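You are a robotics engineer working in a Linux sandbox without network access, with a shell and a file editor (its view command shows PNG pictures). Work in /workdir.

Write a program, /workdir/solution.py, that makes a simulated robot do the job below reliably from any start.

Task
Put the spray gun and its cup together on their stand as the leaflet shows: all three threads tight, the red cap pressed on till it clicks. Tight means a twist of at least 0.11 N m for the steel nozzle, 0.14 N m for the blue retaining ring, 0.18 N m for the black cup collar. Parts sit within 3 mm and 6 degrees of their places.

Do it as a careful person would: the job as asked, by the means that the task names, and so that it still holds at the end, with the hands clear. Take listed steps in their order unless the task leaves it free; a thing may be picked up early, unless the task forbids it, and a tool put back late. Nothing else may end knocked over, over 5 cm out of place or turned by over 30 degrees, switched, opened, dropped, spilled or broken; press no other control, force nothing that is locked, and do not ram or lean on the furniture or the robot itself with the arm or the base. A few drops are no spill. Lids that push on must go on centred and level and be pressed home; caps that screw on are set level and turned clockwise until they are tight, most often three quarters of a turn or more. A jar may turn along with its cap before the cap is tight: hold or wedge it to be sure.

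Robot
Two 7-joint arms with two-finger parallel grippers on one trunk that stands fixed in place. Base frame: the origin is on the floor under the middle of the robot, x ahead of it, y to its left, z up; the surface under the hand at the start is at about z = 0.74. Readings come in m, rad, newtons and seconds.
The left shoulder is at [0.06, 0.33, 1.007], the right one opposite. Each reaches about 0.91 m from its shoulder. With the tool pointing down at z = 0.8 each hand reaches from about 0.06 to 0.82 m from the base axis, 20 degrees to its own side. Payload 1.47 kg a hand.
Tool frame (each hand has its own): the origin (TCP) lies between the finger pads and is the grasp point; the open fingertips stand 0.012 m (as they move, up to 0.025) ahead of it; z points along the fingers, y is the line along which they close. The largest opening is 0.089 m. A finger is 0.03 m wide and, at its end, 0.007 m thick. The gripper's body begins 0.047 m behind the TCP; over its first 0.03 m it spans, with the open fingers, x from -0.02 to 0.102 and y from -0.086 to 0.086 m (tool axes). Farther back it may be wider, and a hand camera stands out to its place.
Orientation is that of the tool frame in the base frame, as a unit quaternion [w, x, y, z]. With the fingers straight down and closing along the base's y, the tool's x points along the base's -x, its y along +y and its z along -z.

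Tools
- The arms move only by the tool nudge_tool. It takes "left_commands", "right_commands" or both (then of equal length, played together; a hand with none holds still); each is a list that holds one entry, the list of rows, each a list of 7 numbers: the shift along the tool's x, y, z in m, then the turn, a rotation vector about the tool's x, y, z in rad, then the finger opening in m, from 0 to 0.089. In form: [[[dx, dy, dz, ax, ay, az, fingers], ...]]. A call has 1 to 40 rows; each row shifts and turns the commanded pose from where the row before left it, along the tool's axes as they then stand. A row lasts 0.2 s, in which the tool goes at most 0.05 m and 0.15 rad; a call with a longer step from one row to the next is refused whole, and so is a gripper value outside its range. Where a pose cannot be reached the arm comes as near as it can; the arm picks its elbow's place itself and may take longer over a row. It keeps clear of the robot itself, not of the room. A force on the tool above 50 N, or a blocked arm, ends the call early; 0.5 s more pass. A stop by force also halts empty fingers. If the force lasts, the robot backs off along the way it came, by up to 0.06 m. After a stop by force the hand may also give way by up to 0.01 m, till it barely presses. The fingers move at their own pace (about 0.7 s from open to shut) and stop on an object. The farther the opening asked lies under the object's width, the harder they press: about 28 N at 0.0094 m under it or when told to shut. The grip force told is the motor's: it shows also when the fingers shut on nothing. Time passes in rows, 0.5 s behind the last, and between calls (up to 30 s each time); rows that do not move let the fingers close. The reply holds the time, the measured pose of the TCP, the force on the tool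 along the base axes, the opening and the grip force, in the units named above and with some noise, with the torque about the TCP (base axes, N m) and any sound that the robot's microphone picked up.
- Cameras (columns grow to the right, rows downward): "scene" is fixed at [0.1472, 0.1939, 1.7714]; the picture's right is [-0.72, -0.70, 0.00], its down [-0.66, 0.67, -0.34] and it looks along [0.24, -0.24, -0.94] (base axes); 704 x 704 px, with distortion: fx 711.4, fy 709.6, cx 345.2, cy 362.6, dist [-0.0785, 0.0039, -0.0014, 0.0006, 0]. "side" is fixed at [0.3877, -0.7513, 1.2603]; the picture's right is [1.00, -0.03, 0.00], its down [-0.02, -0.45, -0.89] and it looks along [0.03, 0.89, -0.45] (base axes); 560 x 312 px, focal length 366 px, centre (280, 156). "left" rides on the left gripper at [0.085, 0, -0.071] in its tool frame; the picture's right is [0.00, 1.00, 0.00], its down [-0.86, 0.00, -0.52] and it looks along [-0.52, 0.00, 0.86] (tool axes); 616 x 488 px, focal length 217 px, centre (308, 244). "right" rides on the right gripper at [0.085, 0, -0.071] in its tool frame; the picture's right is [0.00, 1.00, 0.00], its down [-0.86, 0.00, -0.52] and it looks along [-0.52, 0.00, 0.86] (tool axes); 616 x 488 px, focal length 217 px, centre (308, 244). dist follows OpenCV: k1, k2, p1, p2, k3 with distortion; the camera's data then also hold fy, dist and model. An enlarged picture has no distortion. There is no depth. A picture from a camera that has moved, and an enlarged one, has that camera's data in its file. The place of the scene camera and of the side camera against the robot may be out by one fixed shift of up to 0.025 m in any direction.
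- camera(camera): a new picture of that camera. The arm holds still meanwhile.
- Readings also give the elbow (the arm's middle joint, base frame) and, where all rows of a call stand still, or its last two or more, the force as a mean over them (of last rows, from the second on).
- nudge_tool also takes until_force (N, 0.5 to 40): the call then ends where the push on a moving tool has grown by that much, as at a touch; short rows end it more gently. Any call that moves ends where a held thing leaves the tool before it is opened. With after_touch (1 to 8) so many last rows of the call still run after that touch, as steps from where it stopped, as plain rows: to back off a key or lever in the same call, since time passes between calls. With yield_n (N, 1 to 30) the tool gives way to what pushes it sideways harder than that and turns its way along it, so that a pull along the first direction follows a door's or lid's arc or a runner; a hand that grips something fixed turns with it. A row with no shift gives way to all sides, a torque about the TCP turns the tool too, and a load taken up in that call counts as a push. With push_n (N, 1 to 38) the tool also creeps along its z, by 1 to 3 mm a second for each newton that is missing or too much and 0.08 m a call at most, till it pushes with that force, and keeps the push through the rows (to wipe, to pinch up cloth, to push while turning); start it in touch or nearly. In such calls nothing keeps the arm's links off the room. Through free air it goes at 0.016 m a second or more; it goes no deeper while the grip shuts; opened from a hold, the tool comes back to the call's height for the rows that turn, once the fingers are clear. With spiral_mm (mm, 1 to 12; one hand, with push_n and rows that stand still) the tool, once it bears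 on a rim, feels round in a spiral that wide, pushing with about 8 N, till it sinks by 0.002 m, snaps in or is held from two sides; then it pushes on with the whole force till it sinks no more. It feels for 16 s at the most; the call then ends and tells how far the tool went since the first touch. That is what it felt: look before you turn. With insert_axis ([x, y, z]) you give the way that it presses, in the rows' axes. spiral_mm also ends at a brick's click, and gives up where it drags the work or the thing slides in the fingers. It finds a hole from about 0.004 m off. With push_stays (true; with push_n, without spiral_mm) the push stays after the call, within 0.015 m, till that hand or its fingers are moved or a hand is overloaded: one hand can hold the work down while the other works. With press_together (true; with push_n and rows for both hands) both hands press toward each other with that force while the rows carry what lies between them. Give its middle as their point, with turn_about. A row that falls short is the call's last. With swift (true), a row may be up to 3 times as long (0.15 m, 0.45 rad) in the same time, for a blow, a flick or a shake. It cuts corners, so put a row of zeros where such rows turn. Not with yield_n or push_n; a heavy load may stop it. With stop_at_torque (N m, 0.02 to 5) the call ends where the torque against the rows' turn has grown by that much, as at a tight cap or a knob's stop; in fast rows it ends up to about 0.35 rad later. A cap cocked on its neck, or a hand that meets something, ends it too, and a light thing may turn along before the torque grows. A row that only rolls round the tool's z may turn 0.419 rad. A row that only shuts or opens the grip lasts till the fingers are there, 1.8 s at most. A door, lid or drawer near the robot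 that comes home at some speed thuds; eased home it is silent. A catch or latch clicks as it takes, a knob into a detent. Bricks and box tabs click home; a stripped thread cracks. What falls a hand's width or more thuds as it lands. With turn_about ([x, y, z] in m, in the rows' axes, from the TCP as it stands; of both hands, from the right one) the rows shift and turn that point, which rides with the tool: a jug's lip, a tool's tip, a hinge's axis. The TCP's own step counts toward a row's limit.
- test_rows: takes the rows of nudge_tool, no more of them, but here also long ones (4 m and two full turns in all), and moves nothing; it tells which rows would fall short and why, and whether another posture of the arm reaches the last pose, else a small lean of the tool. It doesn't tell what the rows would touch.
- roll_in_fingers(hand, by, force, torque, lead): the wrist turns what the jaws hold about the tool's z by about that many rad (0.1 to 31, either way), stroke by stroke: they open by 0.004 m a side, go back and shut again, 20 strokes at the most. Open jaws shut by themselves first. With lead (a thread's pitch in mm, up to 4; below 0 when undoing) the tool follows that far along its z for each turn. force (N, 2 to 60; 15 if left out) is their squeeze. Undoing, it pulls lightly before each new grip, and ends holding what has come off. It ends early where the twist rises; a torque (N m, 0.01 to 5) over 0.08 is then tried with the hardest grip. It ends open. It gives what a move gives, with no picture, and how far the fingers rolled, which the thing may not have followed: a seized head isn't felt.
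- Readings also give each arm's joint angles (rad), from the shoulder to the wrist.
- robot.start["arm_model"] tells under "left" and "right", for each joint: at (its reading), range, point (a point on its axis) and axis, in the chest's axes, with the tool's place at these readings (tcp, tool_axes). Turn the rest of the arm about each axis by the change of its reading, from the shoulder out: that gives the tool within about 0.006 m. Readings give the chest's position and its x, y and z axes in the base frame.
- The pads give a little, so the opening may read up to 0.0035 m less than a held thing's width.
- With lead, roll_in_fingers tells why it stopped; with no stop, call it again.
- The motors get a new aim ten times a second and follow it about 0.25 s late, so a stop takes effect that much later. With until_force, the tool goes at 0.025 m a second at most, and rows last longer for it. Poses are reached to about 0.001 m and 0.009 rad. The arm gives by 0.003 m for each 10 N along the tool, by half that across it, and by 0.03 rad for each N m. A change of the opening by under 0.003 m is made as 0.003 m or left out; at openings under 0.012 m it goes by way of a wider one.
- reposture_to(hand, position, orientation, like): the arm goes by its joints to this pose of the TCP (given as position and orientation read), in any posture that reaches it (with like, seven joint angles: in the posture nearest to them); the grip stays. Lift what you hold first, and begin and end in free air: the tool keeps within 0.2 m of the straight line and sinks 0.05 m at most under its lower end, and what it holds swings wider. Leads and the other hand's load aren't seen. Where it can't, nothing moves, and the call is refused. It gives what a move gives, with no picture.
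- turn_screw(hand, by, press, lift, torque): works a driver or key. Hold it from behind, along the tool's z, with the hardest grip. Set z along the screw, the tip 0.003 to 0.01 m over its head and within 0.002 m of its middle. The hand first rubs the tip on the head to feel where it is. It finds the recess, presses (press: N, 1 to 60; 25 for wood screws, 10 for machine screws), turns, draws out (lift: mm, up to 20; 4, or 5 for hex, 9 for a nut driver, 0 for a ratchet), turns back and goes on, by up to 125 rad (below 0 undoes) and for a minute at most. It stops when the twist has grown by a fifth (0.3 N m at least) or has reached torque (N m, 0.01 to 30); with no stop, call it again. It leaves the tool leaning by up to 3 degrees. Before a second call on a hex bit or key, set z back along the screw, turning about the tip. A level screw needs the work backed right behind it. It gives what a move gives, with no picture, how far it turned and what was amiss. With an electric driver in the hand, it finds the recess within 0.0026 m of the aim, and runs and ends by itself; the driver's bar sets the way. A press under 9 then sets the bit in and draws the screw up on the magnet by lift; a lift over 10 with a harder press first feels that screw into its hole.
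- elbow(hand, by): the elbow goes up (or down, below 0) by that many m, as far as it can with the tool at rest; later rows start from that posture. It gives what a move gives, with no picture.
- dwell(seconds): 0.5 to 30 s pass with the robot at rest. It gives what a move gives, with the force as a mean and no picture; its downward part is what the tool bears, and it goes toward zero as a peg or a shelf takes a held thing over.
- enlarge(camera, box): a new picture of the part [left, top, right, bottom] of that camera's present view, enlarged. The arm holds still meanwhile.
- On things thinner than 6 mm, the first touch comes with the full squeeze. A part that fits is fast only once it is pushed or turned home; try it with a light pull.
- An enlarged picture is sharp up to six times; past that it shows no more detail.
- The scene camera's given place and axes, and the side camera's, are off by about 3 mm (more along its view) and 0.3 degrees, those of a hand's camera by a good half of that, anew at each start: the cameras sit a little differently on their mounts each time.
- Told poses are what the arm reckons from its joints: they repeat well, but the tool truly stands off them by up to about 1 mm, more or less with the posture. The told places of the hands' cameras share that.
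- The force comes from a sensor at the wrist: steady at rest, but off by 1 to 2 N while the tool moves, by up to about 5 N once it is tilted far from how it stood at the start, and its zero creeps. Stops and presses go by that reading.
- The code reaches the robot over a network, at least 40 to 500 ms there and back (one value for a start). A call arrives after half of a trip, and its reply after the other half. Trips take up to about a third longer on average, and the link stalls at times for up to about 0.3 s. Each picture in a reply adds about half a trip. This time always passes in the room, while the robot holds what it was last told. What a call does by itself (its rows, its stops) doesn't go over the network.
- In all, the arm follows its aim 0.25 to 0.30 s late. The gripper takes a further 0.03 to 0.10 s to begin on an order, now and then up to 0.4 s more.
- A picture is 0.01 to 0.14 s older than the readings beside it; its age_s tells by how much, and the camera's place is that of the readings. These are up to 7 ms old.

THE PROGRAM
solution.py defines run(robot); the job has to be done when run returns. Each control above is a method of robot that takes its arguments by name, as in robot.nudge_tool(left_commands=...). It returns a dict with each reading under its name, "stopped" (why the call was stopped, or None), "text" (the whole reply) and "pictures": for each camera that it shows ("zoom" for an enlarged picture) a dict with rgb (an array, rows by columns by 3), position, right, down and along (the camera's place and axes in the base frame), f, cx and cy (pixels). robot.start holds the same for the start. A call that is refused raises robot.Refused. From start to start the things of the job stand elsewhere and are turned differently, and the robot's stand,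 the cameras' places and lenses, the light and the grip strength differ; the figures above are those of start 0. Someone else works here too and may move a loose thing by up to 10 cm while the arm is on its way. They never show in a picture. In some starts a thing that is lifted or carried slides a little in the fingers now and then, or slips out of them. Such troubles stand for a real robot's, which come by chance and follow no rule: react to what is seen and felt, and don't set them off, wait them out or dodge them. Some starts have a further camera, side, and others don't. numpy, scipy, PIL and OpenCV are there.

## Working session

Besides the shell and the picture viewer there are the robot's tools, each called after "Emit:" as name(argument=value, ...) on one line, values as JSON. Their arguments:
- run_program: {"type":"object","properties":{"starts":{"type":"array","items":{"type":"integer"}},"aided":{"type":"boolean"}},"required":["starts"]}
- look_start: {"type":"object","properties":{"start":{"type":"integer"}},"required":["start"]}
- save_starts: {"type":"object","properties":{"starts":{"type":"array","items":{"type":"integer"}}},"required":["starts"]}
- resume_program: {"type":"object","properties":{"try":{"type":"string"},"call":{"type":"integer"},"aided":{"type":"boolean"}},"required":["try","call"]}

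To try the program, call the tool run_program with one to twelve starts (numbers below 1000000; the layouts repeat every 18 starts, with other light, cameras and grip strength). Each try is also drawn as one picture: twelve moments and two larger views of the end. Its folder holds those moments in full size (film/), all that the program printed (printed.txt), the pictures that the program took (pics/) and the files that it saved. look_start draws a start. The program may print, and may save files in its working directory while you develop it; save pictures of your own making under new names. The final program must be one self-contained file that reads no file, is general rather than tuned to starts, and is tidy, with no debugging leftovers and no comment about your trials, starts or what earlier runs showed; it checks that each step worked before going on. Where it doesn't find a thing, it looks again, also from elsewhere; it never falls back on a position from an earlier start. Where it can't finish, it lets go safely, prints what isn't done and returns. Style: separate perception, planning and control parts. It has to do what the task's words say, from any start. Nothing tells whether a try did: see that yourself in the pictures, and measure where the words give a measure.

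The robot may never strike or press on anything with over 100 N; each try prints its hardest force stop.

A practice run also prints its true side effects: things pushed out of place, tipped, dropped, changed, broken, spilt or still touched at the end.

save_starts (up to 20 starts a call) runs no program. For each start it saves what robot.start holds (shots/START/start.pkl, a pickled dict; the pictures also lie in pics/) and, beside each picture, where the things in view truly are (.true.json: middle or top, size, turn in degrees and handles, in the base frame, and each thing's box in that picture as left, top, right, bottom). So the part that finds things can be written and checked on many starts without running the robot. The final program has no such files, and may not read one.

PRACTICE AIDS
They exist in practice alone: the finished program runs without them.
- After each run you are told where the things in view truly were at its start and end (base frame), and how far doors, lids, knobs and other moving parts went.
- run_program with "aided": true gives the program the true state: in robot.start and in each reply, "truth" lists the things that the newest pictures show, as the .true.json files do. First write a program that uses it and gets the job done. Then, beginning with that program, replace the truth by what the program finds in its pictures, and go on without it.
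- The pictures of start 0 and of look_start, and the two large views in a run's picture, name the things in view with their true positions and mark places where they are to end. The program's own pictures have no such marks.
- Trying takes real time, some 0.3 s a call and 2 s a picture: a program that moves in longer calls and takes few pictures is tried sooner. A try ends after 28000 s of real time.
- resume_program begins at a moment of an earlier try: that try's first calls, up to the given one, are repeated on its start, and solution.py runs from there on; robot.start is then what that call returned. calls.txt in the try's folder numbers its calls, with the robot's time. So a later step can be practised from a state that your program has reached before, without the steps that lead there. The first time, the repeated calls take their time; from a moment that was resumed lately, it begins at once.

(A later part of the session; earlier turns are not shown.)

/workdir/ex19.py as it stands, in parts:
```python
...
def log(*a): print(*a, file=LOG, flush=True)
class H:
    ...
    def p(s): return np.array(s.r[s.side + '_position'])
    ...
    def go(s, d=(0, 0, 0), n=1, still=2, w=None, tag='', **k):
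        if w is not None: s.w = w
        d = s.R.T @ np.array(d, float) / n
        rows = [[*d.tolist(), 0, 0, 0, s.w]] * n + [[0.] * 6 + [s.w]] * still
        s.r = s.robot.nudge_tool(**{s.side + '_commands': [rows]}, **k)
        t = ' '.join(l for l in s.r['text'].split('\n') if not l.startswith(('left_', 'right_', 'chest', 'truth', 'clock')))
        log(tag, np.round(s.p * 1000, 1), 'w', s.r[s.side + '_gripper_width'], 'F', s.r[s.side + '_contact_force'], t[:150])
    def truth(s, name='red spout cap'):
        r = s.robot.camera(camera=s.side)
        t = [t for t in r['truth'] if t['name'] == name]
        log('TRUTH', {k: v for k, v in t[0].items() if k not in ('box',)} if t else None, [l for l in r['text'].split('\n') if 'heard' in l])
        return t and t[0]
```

```bash
cd /workdir && cp final_v1.py solution.py; cut -c1-260 runs/044_start226/log.txt
```

```text
TRUTH {'name': 'red spout cap', 'centre': [0.57, 0.01, 0.855], 'size': [0.022, 0.022, 0.017], 'yaw': 178.0, 'tilt': 0, 'foot_top_z': [0.846, 0.863]} []
open [572.6  12.3 901. ] w 0.032 F [-0.3, -0.4, 0.3] right joints allow a turn about the tool's z of: [5.934, -0.873]
over [569.5  10.1 895. ] w 0.032 F [-0.2, 0.0, 0.2] right joints allow a turn about the tool's z of: [5.934, -0.873]
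over [569.6  10.1 894.9] w 0.032 F [-0.1, 0.0, 0.3] right joints allow a turn about the tool's z of: [5.934, -0.873]
down [570.4   9.8 873.1] w 0.032 F [-0.6, -0.1, 0.4] right joints allow a turn about the tool's z of: [6.109, -0.873]
shut [570.4   9.8 873.2] w 0.0221 F [-0.6, 0.0, 0.5] right joints allow a turn about the tool's z of: [6.109, -0.873]
TRUTH {'name': 'red spout cap', 'centre': [0.57, 0.01, 0.855], 'size': [0.022, 0.022, 0.017], 'yaw': 178.0, 'tilt': 0, 'foot_top_z': [0.846, 0.863]} []
pull 0 [570.4   9.9 873.9] w 0.0221 F [-0.5, -0.1, 0.3] right joints allow a turn about the tool's z of: [6.109, -0.873]
pull 1 [570.3   9.8 874.3] w 0.0221 F [-0.5, 0.0, 0.3] right joints allow a turn about the tool's z of: [6.109, -0.873]
pull 2 [570.3   9.8 874.2] w 0.0221 F [-0.6, -0.1, 0.3] right joints allow a turn about the tool's z of: [6.109, -0.873]
TRUTH {'name': 'red spout cap', 'centre': [0.57, 0.01, 0.856], 'size': [0.022, 0.022, 0.017], 'yaw': 178.0, 'tilt': 0, 'foot_top_z': [0.847, 0.864]} []
pull 3 [570.5  10.  875. ] w 0.0221 F [-0.7, 0.0, 0.2] right joints allow a turn about the tool's z of: [5.934, -0.873]
pull 4 [570.3   9.9 875.9] w 0.0221 F [-0.7, 0.1, -0.5] right joints allow a turn about the tool's z of: [5.934, -0.873]
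pull 5 [570.3   9.9 875.8] w 0.0221 F [-0.6, 0.0, -0.5] right joints allow a turn about the tool's z of: [5.934, -0.873]
TRUTH {'name': 'red spout cap', 'centre': [0.57, 0.01, 0.857], 'size': [0.022, 0.022, 0.017], 'yaw': 178.0, 'tilt': 0, 'foot_top_z': [0.849, 0.866]} []
pull 6 [570.4   9.9 876.7] w 0.0221 F [-0.5, -0.1, -0.5] right joints allow a turn about the tool's z of: [5.934, -0.873]
pull 7 [570.4   9.9 877.4] w 0.0221 F [-0.4, 0.0, -0.5] right joints allow a turn about the tool's z of: [5.934, -0.873]
pull 8 [570.4   9.9 877.3] w 0.0221 F [-0.4, 0.1, -0.4] right joints allow a turn about the tool's z of: [5.934, -0.873]
TRUTH {'name': 'red spout cap', 'centre': [0.57, 0.01, 0.859], 'size': [0.022, 0.022, 0.017], 'yaw': 178.0, 'tilt': 0, 'foot_top_z': [0.85, 0.867]} []
pull 9 [570.4   9.7 878.1] w 0.0221 F [-0.4, -0.1, -0.5] right joints allow a turn about the tool's z of: [5.934, -0.873]
pull 10 [570.5   9.8 878.7] w 0.0221 F [-0.5, 0.0, -0.5] right joints allow a turn about the tool's z of: [5.934, -0.873]
pull 11 [570.5   9.7 878.6] w 0.0221 F [-0.5, 0.0, -0.5] right joints allow a turn about the tool's z of: [5.934, -0.873]
TRUTH {'name': 'red spout cap', 'centre': [0.57, 0.01, 0.86], 'size': [0.022, 0.022, 0.017], 'yaw': 178.0, 'tilt': 0, 'foot_top_z': [0.852, 0.869]} []
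pull 12 [570.4   9.8 879.3] w 0.0221 F [-0.4, -0.1, -0.5] right joints allow a turn about the tool's z of: [5.934, -0.873]
pull 13 [570.2   9.7 880.2] w 0.0221 F [-0.2, 0.0, -0.6] right joints allow a turn about the tool's z of: [5.934, -0.873]
TRUTH {'name': 'red spout cap', 'centre': [0.57, 0.01, 0.862], 'size': [0.022, 0.022, 0.017], 'yaw': 178.0, 'tilt': 0, 'foot_top_z': [0.853, 0.87]} []
back [570.2   9.7 877.6] w 0.0221 F [-0.3, -0.1, -0.2] right joints allow a turn about the tool's z of: [5.934, -0.873]
push 0 [570.3   9.7 877.7] w 0.0221 F [-0.3, 0.0, -0.2] right joints allow a turn about the tool's z of: [5.934, -0.873]
push 1 [570.3   9.6 877.1] w 0.0221 F [-0.4, 0.1, -0.3] right joints allow a turn about the tool's z of: [5.934, -0.873]
push 2 [570.4   9.8 876.6] w 0.0221 F [-0.3, 0.0, -0.3] right joints allow a turn about the tool's z of: [5.934, -0.873]
TRUTH {'name': 'red spout cap', 'centre': [0.57, 0.01, 0.858], 'size': [0.022, 0.022, 0.017], 'yaw': 178.0, 'tilt': 0, 'foot_top_z': [0.85, 0.867]} []
push 3 [570.4   9.8 876.3] w 0.0221 F [-0.3, 0.0, -0.3] right joints allow a turn about the tool's z of: [5.934, -0.873]
push 4 [570.3   9.6 875.5] w 0.0221 F [-0.3, 0.0, -0.3] right joints allow a turn about the tool's z of: [5.934, -0.873]
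push 5 [570.3   9.5 875.1] w 0.0221 F [-0.3, 0.0, -0.3] right joints allow a turn about the tool's z of: [5.934, -0.873]
TRUTH {'name': 'red spout cap', 'centre': [0.57, 0.01, 0.857], 'size': [0.022, 0.022, 0.017], 'yaw': 178.0, 'tilt': 0, 'foot_top_z': [0.848, 0.865]} []
push 6 [570.3   9.4 874.8] w 0.0221 F [-0.4, 0.1, -0.3] right joints allow a turn about the tool's z of: [6.109, -0.873]
push 7 [570.5   9.5 874.3] w 0.0221 F [-0.3, 0.0, -0.3] right joints allow a turn about the tool's z of: [6.109, -0.873]
push 8 [570.4   9.5 873.9] w 0.0221 F [-0.3, 0.0, -0.2] right joints allow a turn about the tool's z of: [6.109, -0.873]
TRUTH {'name': 'red spout cap', 'centre': [0.57, 0.01, 0.855], 'size': [0.022, 0.022, 0.017], 'yaw': 178.0, 'tilt': 0, 'foot_top_z': [0.847, 0.864]} []
push 9 [570.6   9.7 873.7] w 0.0221 F [-0.2, 0.0, -0.2] right joints allow a turn about the tool's z of: [6.109, -0.873]
push 10 [570.5   9.7 873.4] w 0.0221 F [-0.2, 0.0, 0.2] right joints allow a turn about the tool's z of: [6.109, -0.873]
push 11 [570.5   9.8 873.3] w 0.0221 F [-0.5, 0.0, 2.6] right joints allow a turn about the tool's z of: [6.109, -0.873]
TRUTH {'name': 'red spout cap', 'centre': [0.57, 0.01, 0.855], 'size': [0.022, 0.022, 0.017], 'yaw': 178.0, 'tilt': 0, 'foot_top_z': [0.846, 0.863]} []
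push 12 [570.5   9.8 873.3] w 0.0221 F [-0.3, 0.2, 2.9] right joints allow a turn about the tool's z of: [6.109, -0.873]
push 13 [570.6   9.8 873.3] w 0.0221 F [-0.8, -0.3, 4.6] right joints allow a turn about the tool's z of: [6.109, -0.873]
push 14 [570.7   9.9 873.3] w 0.0221 F [-0.6, -0.1, 4.5] right joints allow a turn about the tool's z of: [6.109, -0.873]
TRUTH {'name': 'red spout cap', 'centre': [0.57, 0.01, 0.855], 'size': [0.022, 0.022, 0.017], 'yaw': 178.0, 'tilt': 0, 'foot_top_z': [0.846, 0.863]} []
push 15 [570.8  10.  873.2] w 0.0221 F [-1.2, -0.6, 6.1] right joints allow a turn about the tool's z of: [6.109, -0.873]
open [570.7   9.9 873.3] w 0.032 F [-0.4, -0.1, 0.4] right joints allow a turn about the tool's z of: [6.109, -0.873]
TRUTH {'name': 'red spout cap', 'centre': [0.57, 0.01, 0.855], 'size': [0.022, 0.022, 0.017], 'yaw': 178.0, 'tilt': 0, 'foot_top_z': [0.846, 0.863]} []
 [570.9   9.8 910.5] w 0.032 F [-0.5, 0.0, 0.1] right joints allow a turn about the tool's z of: [5.934, -0.698]
```

```bash
cd /workdir && sed -i "s/'truth', 'clock')/'truth', 'clock', 'left joints', 'right joints')/" ex19.py && python3 - <<'E'
s=open('/workdir/ex19.py').read()
s=s.replace("log('TRUTH', {k: v for k, v in t[0].items() if k not in ('box',)} if t else None,","log('TRUTH', t and (t[0]['centre'], t[0]['tilt'], t[0]['foot_top_z']),")
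open('/workdir/ex19.py','w').write(s)
E
cat ex19.py > solution.py; cat >> solution.py <<'E'
def run(robot):
    h = H(robot); t = h.truth()
    F = lambda: h.r[h.side + '_contact_force'][2]
    def push(tag, top=16):
        for i in range(16):
            h.go([0, 0, -0.001], tag='%s %d' % (tag, i))
            if F() > top or 'heard' in h.r['text']: break
        h.truth()
    def regrip():
        h.go(w=0.032, tag='open'); h.go([0, 0, 0.003], tag='up'); h.truth()
        h.go([0, 0, 0.873 - h.p[2]], tag='level'); h.go(w=0.0, tag='shut')
    h.go(w=0.032, tag='open')
    for _ in range(2): h.go(np.r_[t['centre'][:2], 0.895] - h.p, tag='over')
    h.go([0, 0, 0.873 - h.p[2]], n=8, tag='down')
    h.go(w=0.0, tag='shut')
    push('A push'); regrip()
    h.go([0, 0, 0.002], tag='lift2'); h.truth()
    if F() > -2:
        push('B push')
        if 'heard' not in h.r['text']:
            regrip(); h.go([0, 0, 0.012], n=4, tag='lift12'); h.go([0, 0, -0.010], n=5, tag='lower'); push('C push')
    regrip()
    for i in range(8):
        h.go([0, 0, 0.0007], tag='pull %d' % i)
        if 'heard' in h.r['text'] or F() < -9: break
    h.truth()
    push('D push')
    h.go(w=0.032, tag='open'); h.truth()
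    h.go([0, 0, 0.04], n=2)
E
```

```text
(no output)
```

Emit:
resume_program(try="043_start226", call=455, aided=true)

```text
start 226: the program ran to its end; ended at 1069 s after 96 calls; force stops 0; side effects: none; picture: runs/045_start226/film.png
truly, at the start (base frame, m): needle spring middle [0.649, -0.037, 0.752], turned -149.0 degrees; paint needle middle [0.427, -0.039, 0.775], turned -98.0 degrees; white gasket middle [0.419, -0.094, 0.757], turned -98.0 degrees; black baffle ring middle [0.535, -0.272, 0.744], turned -136.0 degrees; brass air cap middle [0.409, -0.296, 0.758], turned -169.0 degrees; grey outer cup middle [0.627, 0.136, 0.772], turned 176.0 degrees; white cup liner middle [0.665, -0.218, 0.769], turned 149.0 degrees; green strainer middle [0.407, 0.125, 0.751], turned -8.0 degrees; yellow cup lid middle [0.53, 0.227, 0.758], turned 82.0 degrees; steel nozzle middle [0.709, -0.018, 0.752], turned 109.0 degrees; blue retaining ring middle [0.416, -0.17, 0.753], turned 2.0 degrees; black cup collar middle [0.647, 0.049, 0.748], turned -6.0 degrees; red spout cap middle [0.703, -0.294, 0.748], turned 155.0 degrees; white mailer front wall middle [0.407, 0.54, 0.741], turned to 0.0 degrees (shut 90.0, open 0.0); white mailer middle [0.487, 0.54, 0.741], turned -90.0 degrees; white mailer right front ear middle [0.408, 0.433, 0.741], turned to -0.0 degrees (shut 90.0, open 0.0)
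truly, at the end (base frame, m): brass air cap middle [0.57, -0.095, 0.896], turned -90.0 degrees; grey outer cup middle [0.57, 0.011, 0.78], turned -9.0 degrees; yellow cup lid middle [0.57, 0.011, 0.834], turned -104.0 degrees; blue retaining ring middle [0.57, -0.095, 0.873], turned 4.0 degrees; black cup collar middle [0.57, 0.011, 0.814], turned -31.0 degrees; red spout cap middle [0.57, 0.011, 0.855], turned 176.0 degrees; parts block middle [0.426, -0.044, 0.748], turned -98.0 degrees; spray gun leaflet middle [0.846, -0.153, 0.873], turned -93.0 degrees; white mailer right front ear middle [0.408, 0.433, 0.741], turned to -0.0 degrees (shut 90.0, open 0.0); orange brush box middle [0.635, 0.325, 0.748], turned -6.0 degrees; white mailer front wall middle [0.407, 0.54, 0.741], turned to 0.0 degrees (shut 90.0, open 0.0); white mailer right outer wall middle [0.487, 0.427, 0.741], turned to -0.0 degrees (shut 90.0, open 0.0); white mailer right wall top middle [0.487, 0.398, 0.741], turned to 0.0 degrees (shut 90.0, open 0.0); white mailer right inner wall middle [0.487, 0.369, 0.741], turned to 0.0 degrees (shut 90.0, open 0.0); white mailer middle [0.487, 0.54, 0.741], turned -90.0 degrees; white mailer right back ear middle [0.566, 0.434, 0.741], turned to 0.0 degrees (shut 90.0, open 0.0)
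truly, parts that move: white mailer front wall turns from 90 (shut) to 0 (open) degrees: 0 at the start, 0 to 0 on the way, 0 at the end; white mailer right front ear turns from 90 (shut) to 0 (open) degrees: -0 at the start, -0 to -0 on the way, -0 at the end; white mailer right outer wall turns from 90 (shut) to 0 (open) degrees: -0 at the start, -0 to -0 on the way, -0 at the end; white mailer right wall top turns from 90 (shut) to 0 (open) degrees: 0 at the start, 0 to 0 on the way, 0 at the end; white mailer right inner wall turns from 90 (shut) to 0 (open) degrees: 0 at the start, 0 to 0 on the way, 0 at the end; white mailer right back ear turns from 90 (shut) to 0 (open) degrees: 0 at the start, 0 to 0 on the way, 0 at the end
```

```bash
cd /workdir && cp final_v1.py solution.py; cut -c1-200 runs/045_start226/log.txt
```

```text
TRUTH ([0.57, 0.01, 0.855], 0, [0.846, 0.863]) []
open [572.6  12.  901.1] w 0.032 F [-0.3, -0.4, 0.3] 
over [570.1  10.5 894.7] w 0.032 F [-0.3, -0.1, 0.5] 
over [569.7   8.9 894.8] w 0.032 F [-0.3, -0.1, 0.4] 
down [570.1   9.5 873.3] w 0.032 F [-0.7, 0.0, 0.3] 
shut [570.1   9.6 873.4] w 0.0221 F [-0.7, 0.2, 0.5] 
A push 0 [570.1   9.7 873.3] w 0.0221 F [-0.7, 0.3, 2.6] 
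A push 1 [570.2   9.8 873.3] w 0.0221 F [-1.1, -0.2, 4.3] 
A push 2 [570.4  10.  873.3] w 0.0221 F [-1.5, -0.4, 5.8] 
A push 3 [570.2   9.9 873.3] w 0.0221 F [-1.1, -0.3, 6.9] 
A push 4 [570.4  10.3 873.4] w 0.0221 F [-2.5, -1.3, 8.6] 
A push 5 [570.3  10.2 873.3] w 0.0221 F [-2.2, -1.0, 9.8] 
A push 6 [570.3  10.3 873.3] w 0.0221 F [-2.5, -1.4, 11.2] 
A push 7 [570.4  10.4 873.3] w 0.0221 F [-3.1, -1.9, 12.7] 
A push 8 [570.4  10.4 873.3] w 0.0221 F [-3.8, -2.5, 14.3] 
A push 9 [570.6  10.5 873.3] w 0.0221 F [-4.4, -2.9, 15.8] 
A push 10 [570.8  10.8 873.4] w 0.0221 F [-4.4, -3.2, 17.1] 
TRUTH ([0.571, 0.011, 0.855], 0, [0.846, 0.863]) []
open [570.6  10.4 873.5] w 0.032 F [-0.6, -0.2, 0.6] 
up [570.   10.1 865.9] w 0.032 F [-0.7, 0.0, 0.4] 
TRUTH ([0.57, 0.011, 0.855], 0, [0.846, 0.863]) []
level [569.8  10.  872.4] w 0.032 F [-0.5, -0.2, 0.2] 
shut [569.8  10.  872.4] w 0.0221 F [-0.5, -0.1, 0.1] 
lift2 [569.9   9.9 874.1] w 0.0221 F [-0.6, 0.0, -0.4] 
TRUTH ([0.57, 0.01, 0.856], 0, [0.848, 0.865]) []
B push 0 [570.    9.9 873.5] w 0.0221 F [-0.5, 0.0, 0.3] 
B push 1 [570.    9.9 872.4] w 0.0221 F [-0.5, 0.0, 0.3] 
B push 2 [570.1  10.1 872.3] w 0.0221 F [-0.7, -0.1, 2.3] 
B push 3 [570.1  10.1 872.3] w 0.0221 F [-0.9, -0.5, 4.2] 
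B push 4 [570.2  10.3 872.3] w 0.0221 F [-1.5, -0.9, 5.7] 
B push 5 [570.3  10.3 872.3] w 0.0221 F [-2.1, -1.6, 7.3] 
B push 6 [570.4  10.4 872.3] w 0.0221 F [-2.7, -2.0, 8.9] 
B push 7 [570.4  10.6 872.3] w 0.0221 F [-2.7, -2.2, 9.3] 
B push 8 [570.3  10.5 872.2] w 0.0221 F [-2.7, -2.1, 11.3] 
B push 9 [570.6  10.6 872.3] w 0.0221 F [-3.5, -2.6, 13.0] 
B push 10 [570.6  10.8 872.3] w 0.0221 F [-3.8, -3.1, 14.0] 
B push 11 [570.9  10.7 872.3] w 0.0221 F [-4.3, -2.6, 15.6] 
B push 12 [571.2  11.3 872.4] w 0.0221 F [-4.4, -3.4, 17.3] 
TRUTH ([0.571, 0.011, 0.855], 1, [0.846, 0.864]) []
open [571.6  11.6 872.1] w 0.032 F [-0.4, -0.2, 0.2] 
up [570.3   9.8 864.9] w 0.032 F [-0.4, -0.3, 0.5] 
TRUTH ([0.57, 0.01, 0.855], 0, [0.846, 0.863]) []
level [570.1   9.3 872.6] w 0.032 F [-0.2, 0.0, 0.4] 
shut [570.2   9.4 872.6] w 0.0221 F [-0.3, 0.2, 0.4] 
lift12 [570.3   9.4 885.2] w 0.0221 F [-0.3, -0.3, -0.3] 
lower [570.    9.6 874.2] w 0.0221 F [-0.2, -0.2, -0.3] 
C push 0 [570.    9.6 874. ] w 0.0221 F [-0.2, -0.2, -0.2] 
C push 1 [570.2   9.5 872.7] w 0.0221 F [-0.2, -0.2, -0.2] 
C push 2 [570.3   9.8 872.6] w 0.0221 F [-0.2, 0.1, 2.4] 
C push 3 [570.3   9.9 872.5] w 0.0221 F [-0.5, 0.0, 4.3] 
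C push 4 [570.4   9.9 872.5] w 0.0221 F [-0.4, 0.0, 4.2] 
C push 5 [570.5  10.  872.4] w 0.0221 F [-1.0, -0.6, 5.8] 
C push 6 [570.5  10.4 872.1] w 0.0221 F [-1.7, -1.1, 7.5] 
C push 7 [570.6  10.3 872.1] w 0.0221 F [-2.5, -1.9, 9.1] 
C push 8 [570.7  10.4 872.1] w 0.0221 F [-3.1, -2.3, 10.5] 
C push 9 [570.7  10.7 872.2] w 0.0221 F [-3.3, -2.8, 12.0] 
C push 10 [570.6  10.6 872.1] w 0.0221 F [-3.2, -2.7, 13.0] 
C push 11 [570.7  10.6 872.1] w 0.0221 F [-3.4, -3.1, 14.4] 
C push 12 [570.9  10.9 872.2] w 0.0221 F [-3.6, -3.4, 15.7] 
C push 13 [571.4  11.2 872.4] w 0.0221 F [-4.2, -3.5, 17.1] 
TRUTH ([0.571, 0.011, 0.855], 1, [0.846, 0.863]) []
open [571.3  10.9 872.5] w 0.032 F [-0.2, -0.3, 0.3] 
up [570.2   9.5 863.7] w 0.032 F [-0.3, 0.0, 0.7] 
TRUTH ([0.57, 0.011, 0.855], 0, [0.846, 0.863]) []
level [570.2   9.5 873. ] w 0.032 F [-0.4, -0.1, 0.2] 
shut [570.2   9.6 873.1] w 0.0221 F [-0.5, 0.3, 0.8] 
pull 0 [570.7  10.  873.2] w 0.0221 F [-0.7, 0.0, 0.4] 
pull 1 [570.4   9.9 873.7] w 0.0221 F [-0.5, -0.1, 0.4] 
pull 2 [570.5   9.8 874.6] w 0.0221 F [-0.4, -0.2, 0.4] 
pull 3 [570.4   9.9 875.2] w 0.0221 F [-0.4, -0.2, -0.2] 
pull 4 [570.5   9.8 876.2] w 0.0221 F [-0.3, -0.2, -0.3] 
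pull 5 [570.5   9.7 876.9] w 0.0221 F [-0.3, -0.2, -0.2] 
pull 6 [570.6   9.7 877.7] w 0.0221 F [-0.3, -0.3, -0.4] 
pull 7 [570.5   9.9 878.6] w 0.0215 F [-0.2, -0.2, -0.5] 
TRUTH ([0.57, 0.01, 0.86], 0, [0.852, 0.869]) []
D push 0 [570.6   9.5 877.1] w 0.0215 F [-0.3, -0.2, -0.5] 
D push 1 [570.3   9.7 876. ] w 0.0215 F [-0.3, -0.2, -0.3] 
D push 2 [570.3   9.7 875.8] w 0.0215 F [-0.3, 0.0, -0.4] 
D push 3 [570.3   9.7 874.4] w 0.0215 F [-0.2, -0.1, -0.3] 
D push 4 [570.4   9.7 872.9] w 0.0215 F [-0.4, 0.0, -0.3] 
D push 5 [570.4  10.  872.8] w 0.0215 F [-0.6, 0.2, 2.1] 
D push 6 [570.4   9.9 872.8] w 0.0215 F [-0.5, 0.4, 2.8] 
D push 7 [570.4  10.  872.7] w 0.0215 F [-0.9, 0.0, 4.4] 
D push 8 [570.5  10.2 872.7] w 0.0215 F [-1.3, -0.5, 6.0] 
D push 9 [570.7  10.4 873. ] w 0.0215 F [-2.0, -1.1, 7.5] 
D push 10 [570.7  10.4 873. ] w 0.0215 F [-2.8, -1.7, 9.1] 
D push 11 [570.8  10.6 873. ] w 0.0215 F [-3.2, -2.1, 10.6] 
D push 12 [571.2  10.9 873. ] w 0.0215 F [-3.4, -2.4, 11.8] 
D push 13 [571.   10.6 873. ] w 0.0215 F [-3.4, -2.6, 13.1] 
D push 14 [571.1  10.7 872.9] w 0.0215 F [-3.8, -2.8, 14.5] 
D push 15 [571.1  10.8 872.9] w 0.0215 F [-4.1, -2.9, 15.9] 
TRUTH ([0.571, 0.011, 0.855], 1, [0.846, 0.863]) []
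open [570.9  10.4 872.9] w 0.032 F [-0.2, 0.0, 0.5] 
TRUTH ([0.57, 0.011, 0.855], 0, [0.846, 0.863]) []
 [570.7  10.1 902.4] w 0.032 F [-0.1, -0.1, 0.5] 
```

```bash
cd /workdir && cat ex19.py > solution.py; cat >> solution.py <<'E'
def run(robot):
    h = H(robot); t = h.truth()
    F = lambda: h.r[h.side + '_contact_force'][2]
    def push(tag, forces=(11, 15)):
        for f in forces:
            h.go(n=1, still=7, push_n=f, tag='%s %d' % (tag, f))
            if 'heard' in h.r['text']: break
        ok = 'heard' in h.r['text']
        h.truth(); return ok
    def regrip():
        h.go(w=0.032, tag='open'); h.go([0, 0, 0.003], tag='up'); h.truth()
        h.go(np.r_[t['centre'][:2], 0.873] - h.p, tag='level'); h.go(w=0.0, tag='shut')
    def roll(a):
        h.r = robot.nudge_tool(**{h.side + '_commands': [[[0, 0, 0, 0, 0, a / 4, h.w]] * 4 + [[0.] * 6 + [h.w]] * 2]})
    h.go(w=0.032, tag='open')
    for _ in range(2): h.go(np.r_[t['centre'][:2], 0.895] - h.p, tag='over')
    h.go([0, 0, 0.873 - h.p[2]], n=8, tag='down')
    h.go(w=0.0, tag='shut')
    ok = False
    for lift in (0.02, 0.035, 0.07):
        p = h.p
        h.go([0, 0, lift], n=4, tag='lift %g' % lift); h.go([0, 0, 0.012 - lift], n=4, tag='lower')
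        for _ in range(2): h.go(p + [0, 0, 0.012] - h.p, tag='centre')
        h.go([0, 0, -0.011], n=11, tag='on')
        ok = push('push')
        regrip()
        if ok: break
    if not ok:
        h.go([0, 0, 0.002]); roll(1.5); ok = push('rolled'); regrip()
    if not ok:
        h.go(w=0.032, tag='open'); h.go([0, 0, 0.03], n=3); h.go(w=0); h.go(np.r_[t['centre'][:2], 0.890] - h.p)
        ok = push('top', (20, 30, 38))
        h.go([0, 0, 0.015], n=3); h.go(w=0.032); h.go(np.r_[t['centre'][:2], 0.895] - h.p); regrip()
    for i in range(8):
        h.go([0, 0, 0.0007], tag='pull %d' % i)
        if 'heard' in h.r['text'] or F() < -9: break
    h.truth(); h.truth('yellow cup lid'); h.truth('grey outer cup')
    h.go(w=0.032, tag='open'); h.truth()
    h.go([0, 0, 0.04], n=2)
E
```

```text
(no output)
```

Emit:
resume_program(try="043_start226", call=455, aided=true)

```text
start 226: the program ran to its end; ended at 1076 s after 86 calls; force stops 0; side effects: none; picture: runs/046_start226/film.png
truly, at the start (base frame, m): needle spring middle [0.649, -0.037, 0.752], turned -149.0 degrees; paint needle middle [0.427, -0.039, 0.775], turned -98.0 degrees; white gasket middle [0.419, -0.094, 0.757], turned -98.0 degrees; black baffle ring middle [0.535, -0.272, 0.744], turned -136.0 degrees; brass air cap middle [0.409, -0.296, 0.758], turned -169.0 degrees; grey outer cup middle [0.627, 0.136, 0.772], turned 176.0 degrees; white cup liner middle [0.665, -0.218, 0.769], turned 149.0 degrees; green strainer middle [0.407, 0.125, 0.751], turned -8.0 degrees; yellow cup lid middle [0.53, 0.227, 0.758], turned 82.0 degrees; steel nozzle middle [0.709, -0.018, 0.752], turned 109.0 degrees; blue retaining ring middle [0.416, -0.17, 0.753], turned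 2.0 degrees; black cup collar middle [0.647, 0.049, 0.748], turned -6.0 degrees; red spout cap middle [0.703, -0.294, 0.748], turned 155.0 degrees; white mailer front wall middle [0.407, 0.54, 0.741], turned to 0.0 degrees (shut 90.0, open 0.0); white mailer middle [0.487, 0.54, 0.741], turned -90.0 degrees; white mailer right front ear middle [0.408, 0.433, 0.741], turned to -0.0 degrees (shut 90.0, open 0.0)
truly, at the end (base frame, m): brass air cap middle [0.57, -0.095, 0.896], turned -90.0 degrees; grey outer cup middle [0.57, 0.01, 0.78], turned -91.0 degrees; yellow cup lid middle [0.57, 0.01, 0.834], turned 175.0 degrees; blue retaining ring middle [0.57, -0.095, 0.873], turned 4.0 degrees; black cup collar middle [0.57, 0.01, 0.814], turned -113.0 degrees; red spout cap middle [0.57, 0.01, 0.855], turned 94.0 degrees; parts block middle [0.426, -0.044, 0.748], turned -98.0 degrees; spray gun leaflet middle [0.846, -0.153, 0.873], turned -93.0 degrees; white mailer right front ear middle [0.408, 0.433, 0.741], turned to -0.0 degrees (shut 90.0, open 0.0); orange brush box middle [0.635, 0.325, 0.748], turned -6.0 degrees; white mailer front wall middle [0.407, 0.54, 0.741], turned to 0.0 degrees (shut 90.0, open 0.0); white mailer right outer wall middle [0.487, 0.427, 0.741], turned to -0.0 degrees (shut 90.0, open 0.0); white mailer right wall top middle [0.487, 0.398, 0.741], turned to 0.0 degrees (shut 90.0, open 0.0); white mailer right inner wall middle [0.487, 0.369, 0.741], turned to 0.0 degrees (shut 90.0, open 0.0); white mailer middle [0.487, 0.54, 0.741], turned -90.0 degrees; white mailer right back ear middle [0.566, 0.434, 0.741], turned to 0.0 degrees (shut 90.0, open 0.0)
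truly, parts that move: white mailer front wall turns from 90 (shut) to 0 (open) degrees: 0 at the start, 0 to 0 on the way, 0 at the end; white mailer right front ear turns from 90 (shut) to 0 (open) degrees: -0 at the start, -0 to -0 on the way, -0 at the end; white mailer right outer wall turns from 90 (shut) to 0 (open) degrees: -0 at the start, -0 to -0 on the way, -0 at the end; white mailer right wall top turns from 90 (shut) to 0 (open) degrees: 0 at the start, 0 to 0 on the way, 0 at the end; white mailer right inner wall turns from 90 (shut) to 0 (open) degrees: 0 at the start, 0 to 0 on the way, 0 at the end; white mailer right back ear turns from 90 (shut) to 0 (open) degrees: 0 at the start, 0 to 0 on the way, 0 at the end
```

```bash
cd /workdir && cp final_v1.py solution.py; cut -c1-200 runs/046_start226/log.txt
```

```text
TRUTH ([0.57, 0.01, 0.855], 0, [0.846, 0.863]) []
open [572.6  12.  901.1] w 0.032 F [-0.3, -0.4, 0.3] 
over [569.7  10.2 894.9] w 0.032 F [-0.3, -0.2, 0.4] 
over [569.7  10.3 894.9] w 0.032 F [-0.2, -0.1, 0.5] 
down [570.1  10.  873.6] w 0.032 F [-0.6, -0.1, 0.5] 
shut [570.1  10.  873.7] w 0.0221 F [-0.6, 0.1, 0.7] 
lift 0.02 [570.4   9.7 893.4] w 0.0221 F [-0.2, -0.2, -0.5] 
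lower [570.1  10.  885.3] w 0.0221 F [-0.3, -0.1, -0.2] 
centre [570.2  10.  885.4] w 0.0221 F [-0.4, -0.1, -0.2] 
centre [570.2  10.  885.4] w 0.0221 F [-0.4, -0.1, -0.2] 
on [570.3  10.  875.1] w 0.0221 F [-0.4, -0.2, -0.3] 
push 11 [571.3  10.9 873.7] w 0.0221 F [-3.2, -2.6, 10.1] 
push 15 [571.7  11.4 873.8] w 0.0221 F [-4.1, -3.3, 14.2] 
TRUTH ([0.572, 0.012, 0.855], 1, [0.846, 0.864]) []
open [572.4  12.  874. ] w 0.032 F [-0.8, -0.1, 0.4] 
up [570.6   9.6 866.1] w 0.032 F [-0.2, -0.3, 0.3] 
TRUTH ([0.57, 0.01, 0.855], 0, [0.846, 0.863]) []
level [569.8  10.7 873.4] w 0.032 F [-0.4, -0.2, 0.0] 
shut [569.9  10.7 873.3] w 0.0221 F [-0.4, -0.2, 0.1] 
lift 0.035 [570.3  10.  908.7] w 0.0221 F [-0.4, -0.1, -0.6] 
lower [570.1  10.6 885.5] w 0.0221 F [-0.2, 0.0, -0.2] 
centre [570.1  10.6 885.3] w 0.0221 F [-0.2, 0.1, -0.2] 
centre [570.1  10.6 885.4] w 0.0221 F [-0.3, 0.0, -0.2] 
on [569.9  10.4 874.2] w 0.0221 F [-0.2, 0.0, -0.4] 
push 11 [570.9  11.1 873.2] w 0.0221 F [-2.7, -2.6, 10.3] 
push 15 [571.3  11.4 873.3] w 0.0221 F [-3.3, -3.2, 14.0] 
TRUTH ([0.571, 0.012, 0.855], 1, [0.846, 0.864]) []
open [571.1  11.4 873.5] w 0.032 F [-0.3, -0.2, 0.6] 
up [569.5  10.5 866.2] w 0.032 F [-0.4, -0.1, 0.6] 
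TRUTH ([0.57, 0.011, 0.855], 0, [0.846, 0.863]) []
level [570.1  10.5 873.3] w 0.032 F [-0.3, -0.1, 0.6] 
shut [570.3  10.2 873.1] w 0.0221 F [-0.4, 0.1, 0.5] 
lift 0.07 [569.8  10.1 943.4] w 0.0221 F [-0.4, -0.1, -0.6] 
lower [570.2   9.5 884.8] w 0.0221 F [-0.4, -0.1, -0.1] 
centre [570.4  11.1 885.4] w 0.0221 F [-0.4, -0.2, -0.3] 
centre [569.9   9.6 885.5] w 0.0221 F [-0.3, -0.2, -0.1] 
on [570.3   9.7 874.3] w 0.0221 F [-0.4, -0.2, -0.3] 
push 11 [571.1  10.5 873.1] w 0.0221 F [-3.0, -2.4, 10.1] 
push 15 [571.6  11.  873.2] w 0.0221 F [-3.7, -3.3, 14.3] 
TRUTH ([0.571, 0.011, 0.855], 1, [0.846, 0.863]) []
open [571.4  10.9 873.3] w 0.032 F [-0.5, -0.1, 0.6] 
up [570.5  10.2 866.3] w 0.032 F [-0.3, -0.1, 0.7] 
TRUTH ([0.57, 0.011, 0.855], 0, [0.846, 0.863]) []
level [569.8   9.7 872.6] w 0.032 F [-0.2, -0.1, 0.4] 
shut [569.9   9.7 872.7] w 0.0221 F [-0.4, 0.2, 0.4] 
 [569.9   9.7 874.4] w 0.0221 F [-0.1, 0.1, -0.3] 
rolled 11 [571.1  11.  872.7] w 0.0221 F [-3.6, -2.3, 10.3] 
rolled 15 [571.6  11.5 872.7] w 0.0221 F [-4.1, -3.5, 15.3] 
TRUTH ([0.572, 0.012, 0.855], 1, [0.846, 0.864]) []
open [571.3  11.7 873. ] w 0.032 F [-0.4, -0.3, 0.3] 
up [570.2   9.8 865.3] w 0.032 F [-0.4, -0.2, 0.4] 
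TRUTH ([0.57, 0.011, 0.855], 0, [0.846, 0.863]) []
level [569.8  10.6 872.7] w 0.032 F [-0.5, -0.4, 0.7] 
shut [569.8  10.5 872.6] w 0.0221 F [-0.3, -0.3, 0.7] 
open [569.8  10.5 872.7] w 0.032 F [-0.5, -0.3, 0.7] 
 [569.7  10.4 903.2] w 0.032 F [-0.3, -0.1, 0.5] 
 [569.7  10.4 903.1] w 0.0 F [-0.3, -0.1, 0.4] 
 [570.3   9.9 889.5] w 0.0 F [-0.6, -0.4, 0.4] 
top 20 [572.4  11.6 887.7] w 0.0 F [-3.8, -3.1, 18.8] 
top 30 [573.7  12.1 887.7] w 0.0 F [-5.4, -4.8, 30.0] 
top 38 [575.9  13.3 888.3] w 0.0 F [-6.4, -5.9, 37.2] 
TRUTH ([0.576, 0.014, 0.856], 4, [0.846, 0.865]) []
 [573.1  11.9 888. ] w 0.0 F [-3.5, -2.7, 18.6] 
 [573.1  12.  890.2] w 0.032 F [0.0, -0.2, 3.0] 
 [568.8   9.5 881.5] w 0.0333 F [0.0, 0.5, 3.6] 
open [568.6   9.4 881.2] w 0.0333 F [0.1, 0.5, 3.6] 
up [567.8   9.1 883.6] w 0.0333 F [0.1, 0.2, 3.5] 
TRUTH ([0.564, 0.008, 0.856], 4, [0.846, 0.865]) []
level [569.9  10.6 875. ] w 0.0314 F [-1.4, 0.2, 5.9] 
shut [571.1  10.2 874.5] w 0.0238 F [1.1, 0.9, 4.6] 
pull 0 [571.1  10.1 874.5] w 0.0238 F [1.1, 0.9, 4.5] 
pull 1 [571.1  10.1 874.6] w 0.0238 F [0.8, 0.7, 3.5] 
pull 2 [571.1  10.1 874.6] w 0.0238 F [0.8, 0.8, 3.4] 
pull 3 [570.2   9.7 875.3] w 0.0238 F [0.7, 0.6, 3.1] 
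pull 4 [570.2   9.7 875.3] w 0.0238 F [0.6, 0.5, 3.1] 
pull 5 [570.2   9.7 875.4] w 0.0238 F [0.1, 0.2, 1.3] 
pull 6 [570.7   9.6 877.2] w 0.0215 F [0.7, 0.2, 2.9] stopped in row 3 (right hand): the held thing left the tool; the commanded pose is now the measured one
pull 7 [573.3  10.3 884.2] w 0.0132 F [2.6, 0.5, 7.2] 
TRUTH ([0.564, 0.01, 0.856], 3, [0.846, 0.865]) []
TRUTH ([0.563, 0.01, 0.835], 5, [0.815, 0.856]) []
TRUTH ([0.567, 0.01, 0.782], 5, [0.747, 0.816]) []
open [575.5  11.1 891.9] w 0.032 F [-0.1, -0.5, 4.5] 
TRUTH ([0.546, 0.008, 0.857], 14, [0.846, 0.868]) []
 [571.    9.8 918. ] w 0.032 F [-0.2, -0.1, 0.4] 
```

```bash
cd /workdir
cat src/c_fitting.py; grep -h "  fitted" runs/041_*/log.txt runs/037_*/log.txt | awk '{n=$3" "$4; for(i=1;i<=NF;i++) if($i=="support") s=$(i+1); print n, s}' | sort | awk '{k=$1" "$2; a[k]=a[k]" "$3} END{for(k in a) print k, substr(a[k],1,60)}'
```

```text
# =============================================================================
# Perception: fitting shapes to pictures
# =============================================================================

def sample(image, pixels):
    """Values of an image at (column, row) places; the border is repeated."""
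    flat = (pixels.reshape(-1, 2) - 0.5).astype(np.float32)
    grid = np.resize(flat, (len(flat) // 1024 + 1, 1024, 2))
    values = cv2.remap(image, grid, None, cv2.INTER_LINEAR, borderMode=cv2.BORDER_REPLICATE)
    return values.reshape(-1, *image.shape[2:])[:len(flat)].reshape(pixels.shape[:-1] + image.shape[2:])


def camera_axes(picture):
    return Rotation.from_matrix(np.stack([picture["right"], picture["down"], picture["along"]], 1)).as_matrix()


class View:
    """A picture of a hand's camera, with the pose of that hand and its opening."""

    def __init__(self, picture, tool, opening, mount_error):
        self.picture, self.rgb = picture, picture["rgb"]
        self.focal = picture["f"]
        self.centre = np.array([picture["cx"], picture["cy"]])
        self.size = np.array(self.rgb.shape[1::-1])
        self.told = Pose(picture["position"], camera_axes(picture))
        self.tool, self.opening = tool, opening
        self.camera = self.corrected(mount_error)
        self._tensors = {}

    def corrected(self, mount_error):
        """The camera's pose, given its shift and turn on the mount in its own axes."""
        return self.told * Pose(mount_error[:3], turn(mount_error[3:]))

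    def project(self, points, camera=None):
        local = (camera or self.camera).inward(points)
        return self.centre + self.focal * local[..., :2] / np.maximum(local[..., 2:], 1e-3)

    def pixels_per_metre(self, point):
        return self.focal / max(self.camera.inward(point)[2], 1e-3)

    def shows(self, points, margin=0.5 * MM):
        """Which points lie inside the picture and are not hidden by the hand itself?"""
        pixels = self.project(points)
        inside = ((pixels > 3) & (pixels < self.size - 3)).all(axis=-1)
        boxes = hand_boxes(self.opening)[:-2] + np.array([-margin, margin])[:, None]
        return inside & ~boxes_hide(boxes, self.tool.inward(points), self.tool.inward(self.camera.origin))

    def outlines(self, bodies, margin=3):
        """Mask of the picture's pixels that are covered by convex bodies, each given by its points."""
        mask = np.zeros(self.rgb.shape[:2], np.uint8)
        for body in bodies:
            cv2.fillConvexPoly(mask, cv2.convexHull(np.round(self.project(body)).astype(np.int32)), 1)
        return cv2.dilate(mask, np.ones((2 * margin + 1,) * 2, np.uint8)).astype(np.float32)

    def contrast(self, pixels, normals, blur):
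        """Squared colour gradient across and along an edge, in units of the picture's grain."""
        blur = round(blur * 4) / 4
        if blur not in self._tensors:
            image = cv2.GaussianBlur(np.log(self.rgb.astype(np.float32) + 25), (0, 0), blur)
            dx, dy = (cv2.Sobel(image, cv2.CV_32F, *order, scale=blur / 8) for order in ((1, 0), (0, 1)))
            tensor = np.stack([(dx * dx).sum(2), (dx * dy).sum(2), (dy * dy).sum(2)], 2)
            self._tensors[blur] = tensor / (3 * np.median(tensor[..., 0] + tensor[..., 2]) + 0.025 ** 2)
        xx, xy, yy = np.moveaxis(sample(self._tensors[blur], pixels), -1, 0)
        across = np.maximum(xx * normals[..., 0] ** 2 + 2 * xy * normals[..., 0] * normals[..., 1]
                            + yy * normals[..., 1] ** 2, 0)
        return across, xx + yy - across

    def edge_score(self, pixels, normals, blur):
        """Near 1 on a clear edge with this normal, near -1 on one that crosses it."""
        across, along = self.contrast(pixels, normals, blur)
        return (across - along) / (across + along + 2 * np.sqrt(across) + 1)


@dataclass
class Fit:
    pose: Pose
    support: float          # share of the expected edges that the pictures show


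def expected_edges(view, shape, pose, others=(), spacing=MM):
    """Edge points of a posed shape (in its own frame) that a view shows, and their normals in it."""
    points, directions = shape.edges(pose.inward(view.camera.origin), spacing)
    world = pose.outward(points)
    seen = view.shows(world)
    for other, other_pose in others:
        seen &= ~other.hides(other_pose.inward(world), other_pose.inward(view.camera.origin))
    along = unit(view.project(pose.outward(points + 0.1 * MM * directions)) - view.project(world))
    return points[seen], np.stack([-along[seen, 1], along[seen, 0]], 1)


def edge_scores(view, shape, pose, shifts, step, others=(), pool=np.mean):
    """How well the shape's edges meet edges of the picture, for each shift of its pose."""
    points, normals = expected_edges(view, shape, pose, others, max(2 * step, shape.radius / 8))
    if len(points) < 12:
        return np.zeros(len(shifts))
    blur = np.clip(0.5 * step * view.pixels_per_metre(pose.origin), 1.0, 9.0)
    return pool(view.edge_score(view.project(pose.outward(points) + shifts[:, None]), normals, blur), axis=1)


def search(views, shape, pose, reach, others=(), directions=np.eye(3)[:2]):
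    """Shift the pose along two directions, by up to reach, to where the edges fit best."""
    while True:
        step = max(reach / 12, 0.25 * MM)
        line = np.arange(-np.ceil(reach / step), np.ceil(reach / step) + 1) * step
        shifts = np.stack(np.meshgrid(line, line), -1).reshape(-1, 2) @ directions
        scores = sum(edge_scores(view, shape, pose, shifts, step, others) for view in views)
        pose = pose.shifted(shifts[np.argmax(scores)])
        if step < 0.5 * MM:
            return pose
        reach = 2.5 * step


def snap(view, shape, pose, reach, others=()):
    """Find, for each expected edge point, the picture's edge within reach of it."""
    points, normals = expected_edges(view, shape, pose, others)
    if not len(points):
        return points, normals, normals, np.zeros(0)
    reach = max(reach * view.pixels_per_metre(pose.origin), 1.5)
    offsets = np.linspace(-reach, reach, 25)
    pixels = view.project(pose.outward(points))
    across, along = view.contrast(pixels[:, None] + normals[:, None] * offsets[:, None], normals[:, None], 1.25)
    strength = np.sqrt(across)
    inner = strength[:, 1:-1]
    peaks = (inner > strength[:, :-2]) & (inner >= strength[:, 2:]) & (across > 3 * along)[:, 1:-1]
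    trust = peaks * inner ** 2 / (inner ** 2 + 1)
    best = np.argmax(trust * np.sqrt(inner) * np.exp(-1.5 * (offsets[1:-1] / reach) ** 2), axis=1)
    rows = np.arange(len(points))
    before, at, after = (strength[rows, best + k] for k in range(3))
    fraction = np.clip(0.5 * (before - after) / np.minimum(before - 2 * at + after, -1e-9), -0.5, 0.5)
    found = offsets[best + 1] + fraction * (offsets[1] - offsets[0])
    return points, normals, pixels + normals * found[:, None], trust[rows, best]


def edge_misfit(view, matches, pose, camera=None):
    """Weighted distances (in units of 0.15 mm) between expected and found edges."""
    points, normals, found, trust = matches
    gaps = ((view.project(pose.outward(points), camera) - found) * normals).sum(axis=1)
    return np.sqrt(trust) * gaps / max(0.15 * MM * view.pixels_per_metre(pose.origin), 0.5)


def support(views, shape, pose, others=()):
    trust = np.concatenate([snap(view, shape, pose, 0.4 * MM, others)[3] for view in views])
    return float(trust.mean()) if len(trust) >= 20 else 0.0


def refine(views, shape, start, height_slack=0.0, tilt_slack=0.0, others=()):
    """Least-squares pose of a shape; the slacks tell how far its height and tilt may be off."""
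    slack = np.array([0.02, 0.02, height_slack, tilt_slack, tilt_slack])
    free = slack > 0

    def posed(values):
        change = np.zeros(6)
        change[:5][free] = values * slack[free]
        return Pose(start.origin + change[:3], start.axes @ turn(change[3:]))

    def misfit(values):
        pose = posed(values)
        return np.concatenate([edge_misfit(v, m, pose) for v, m in zip(views, matches)] + [values] * 4)

    values = np.zeros(free.sum())
    for reach in (1.0 * MM, 0.7 * MM, 0.5 * MM, 0.4 * MM):
        matches = [snap(view, shape, posed(values), reach, others) for view in views]
        values = least_squares(misfit, values, loss="cauchy", x_scale="jac", max_nfev=12).x
    return Fit(posed(values), support(views, shape, posed(values), others))


def locate(views, shape, guess, reach, height_slack=0.0, tilt_slack=0.0, others=()):
    return refine(views, shape, search(views, shape, guess, reach, others), height_slack, tilt_slack, others)


class Marks:
    """The edges that a hand's camera shows on a part just gripped; they tell later how far it has slid."""

    BLUR = 1.5

    def __init__(self, view, shape, pose):
        skin = shape.skin(12000)
        points = pose.outward(skin[~shape.hides(skin, pose.inward(view.camera.origin))])
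        points = points[view.shows(points, margin=-MM)]
        angles = np.radians(np.arange(35, 146, 10))
        normals = np.stack([np.cos(angles), np.sin(angles)], 1)
        scores = view.edge_score(view.project(points)[:, None], normals, self.BLUR)
        best = np.argsort(-scores.max(axis=1))[:len(points) // 10]
        self.points, self.normals = view.tool.inward(points[best]), normals[scores[best].argmax(axis=1)]
        self.score = scores[best].max(axis=1).mean()

    def slide(self, view):
        """How far down the marks have gone, and how well they match there."""
        slides = np.arange(-5, 22, 0.25) * MM
        pixels = view.project(view.tool.outward(self.points) - slides[:, None, None] * UP)
        scores = view.edge_score(pixels, self.normals, self.BLUR).mean(axis=1)
        return slides[np.argmax(scores)], scores.max() / self.score
yellow cup  0.31 0.34 0.49 0.67 0.77 0.78 0.80 0.80 0.80 0.81 0.82 0.83
white gasket  0.68 0.69 0.71 0.71 0.73 0.74 0.75 0.76 0.77 0.78 0.79 0.80
white cup  0.58 0.59 0.59 0.66 0.70 0.71 0.74 0.76 0.77 0.77 0.78 0.79
brass air  0.68 0.69 0.72 0.73 0.74 0.75 0.76 0.76 0.77 0.77 0.78 0.78
blue retaining  0.72 0.77 0.80 0.82 0.84 0.85 0.86 0.86 0.86 0.87 0.89 0.89
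red spout  0.30 0.35 0.77 0.82 0.83 0.84 0.86 0.86 0.86 0.87 0.87 0.88
grey outer  0.53 0.56 0.61 0.66 0.68 0.70 0.72 0.72 0.72 0.73 0.75 0.77
black baffle  0.22 0.27 0.28 0.33 0.80 0.82 0.83 0.83 0.83 0.84 0.84 0.85
paint needle  0.52 0.57 0.57 0.60 0.63 0.67 0.67 0.70 0.70 0.71 0.71 0.71
steel nozzle  0.75 0.77 0.79 0.80 0.82 0.83 0.84 0.84 0.84 0.85 0.85 0.85
green strainer  0.44 0.54 0.57 0.64 0.71 0.73 0.77 0.77 0.78 0.78 0.78 0.79
black cup  0.54 0.57 0.61 0.62 0.64 0.70 0.72 0.75 0.77 0.78 0.79 0.79
```

```bash
cd /workdir && grep -n -B1 -A22 "def height_on_axis" src/*.py; grep -H "  fitted" runs/041_*/log.txt runs/037_*/log.txt | awk '{for(i=1;i<=NF;i++) if($i=="support") s=$(i+1); if (s<0.5) print}' | cut -c1-170
```

```text
src/d_survey.py-208-
src/d_survey.py:209:def height_on_axis(view, part, place, others):
src/d_survey.py-210-    """By how much a part on a known axis stands above its place, and the support for that."""
src/d_survey.py-211-    rises = np.arange(-4, 2000 * (part.entry - part.rest + 0.012)) * MM / 2
src/d_survey.py-212-    play = grid_over(np.array([[-0.5, -0.5], [0.5, 0.5]]) * MM, 0.5 * MM, 0).reshape(-1, 3)
src/d_survey.py-213-    best = Fit(place, 0.0)
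src/d_survey.py-214-    for band in np.array_split(rises, len(rises) // 10):
src/d_survey.py-215-        middle = place.shifted(UP * band.mean())
src/d_survey.py-216-        shifts = (play + (band - band.mean())[:, None, None] * UP).reshape(-1, 3)
src/d_survey.py-217-        pose = middle.shifted(shifts[np.argmax(edge_scores(view, part.shape, middle, shifts, 0.4 * MM, others))])
src/d_survey.py-218-        best = max(best, Fit(pose, support([view], part.shape, pose, others)), key=lambda fit: fit.support)
src/d_survey.py-219-    return best.pose.origin[2] - place.origin[2], best.support
src/d_survey.py-220-
src/d_survey.py-221-
src/d_survey.py-222-def horn_heading(views, cap):
src/d_survey.py-223-    """The direction (up to a half turn) in which the air cap's two horns lie."""
src/d_survey.py-224-    starts = np.concatenate([HORN_TOP, HORN_TOP * [-1, -1, 1]])
src/d_survey.py-225-    ends = np.roll(starts.reshape(2, 4, 3), 1, axis=1).reshape(8, 3)
src/d_survey.py-226-    points = starts + np.linspace(0.1, 0.9, 7)[:, None, None] * (ends - starts)
src/d_survey.py-227-    play = grid_over(np.array([[-1, -1], [1, 1]]) * MM, 0.2 * MM, 0).reshape(-1, 1, 1, 3)
src/d_survey.py-228-
src/d_survey.py-229-    def score(view, pose):
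src/d_survey.py-230-        along = unit(view.project(pose.outward(ends)) - view.project(pose.outward(starts)))
src/d_survey.py-231-        blur = np.clip(0.3 * MM * view.pixels_per_metre(cap.origin), 1, 4)
runs/041_start218/log.txt:[142]   fitted black baffle ring v142 rise -2.0 support 0.28 true ([57.0, -45.5, -131.0], 16, 46.0)
runs/041_start218/log.txt:[144]   fitted black baffle ring v144 rise -2.0 support 0.22 true ([57.0, -45.5, -131.0], 16, 46.0)
runs/041_start218/log.txt:[146]   fitted black baffle ring v146 rise -2.0 support 0.27 true ([57.0, -45.5, -131.0], 16, 46.0)
runs/041_start218/log.txt:[148]   fitted black baffle ring v148 rise -2.0 support 0.33 true ([57.0, -45.5, -131.0], 16, 46.0)
runs/041_start218/log.txt:[378]   fitted green strainer v378 rise -1.5 support 0.44 true ([1.0, -0.5, 0.0], 0, -172.0)
runs/037_start165/log.txt:[342]   fitted yellow cup lid v342 rise -0.5 support 0.34 true ([1.1, 0.7, -0.0], 0, -146.0)
runs/037_start165/log.txt:[345]   fitted yellow cup lid v345 rise -1.0 support 0.31 true ([1.1, 0.7, -0.0], 0, -146.0)
runs/037_start165/log.txt:[347]   fitted yellow cup lid v347 rise -2.0 support 0.49 true ([1.1, 0.7, -0.0], 0, -146.0)
runs/037_start173/log.txt:[388]   fitted red spout cap v388 rise -0.5 support 0.30 true ([2.0, 0.5, 0.2], 0, 107.0)
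runs/037_start173/log.txt:[391]   fitted red spout cap v391 rise -0.5 support 0.35 true ([2.0, 0.5, 0.2], 0, 107.0)
```

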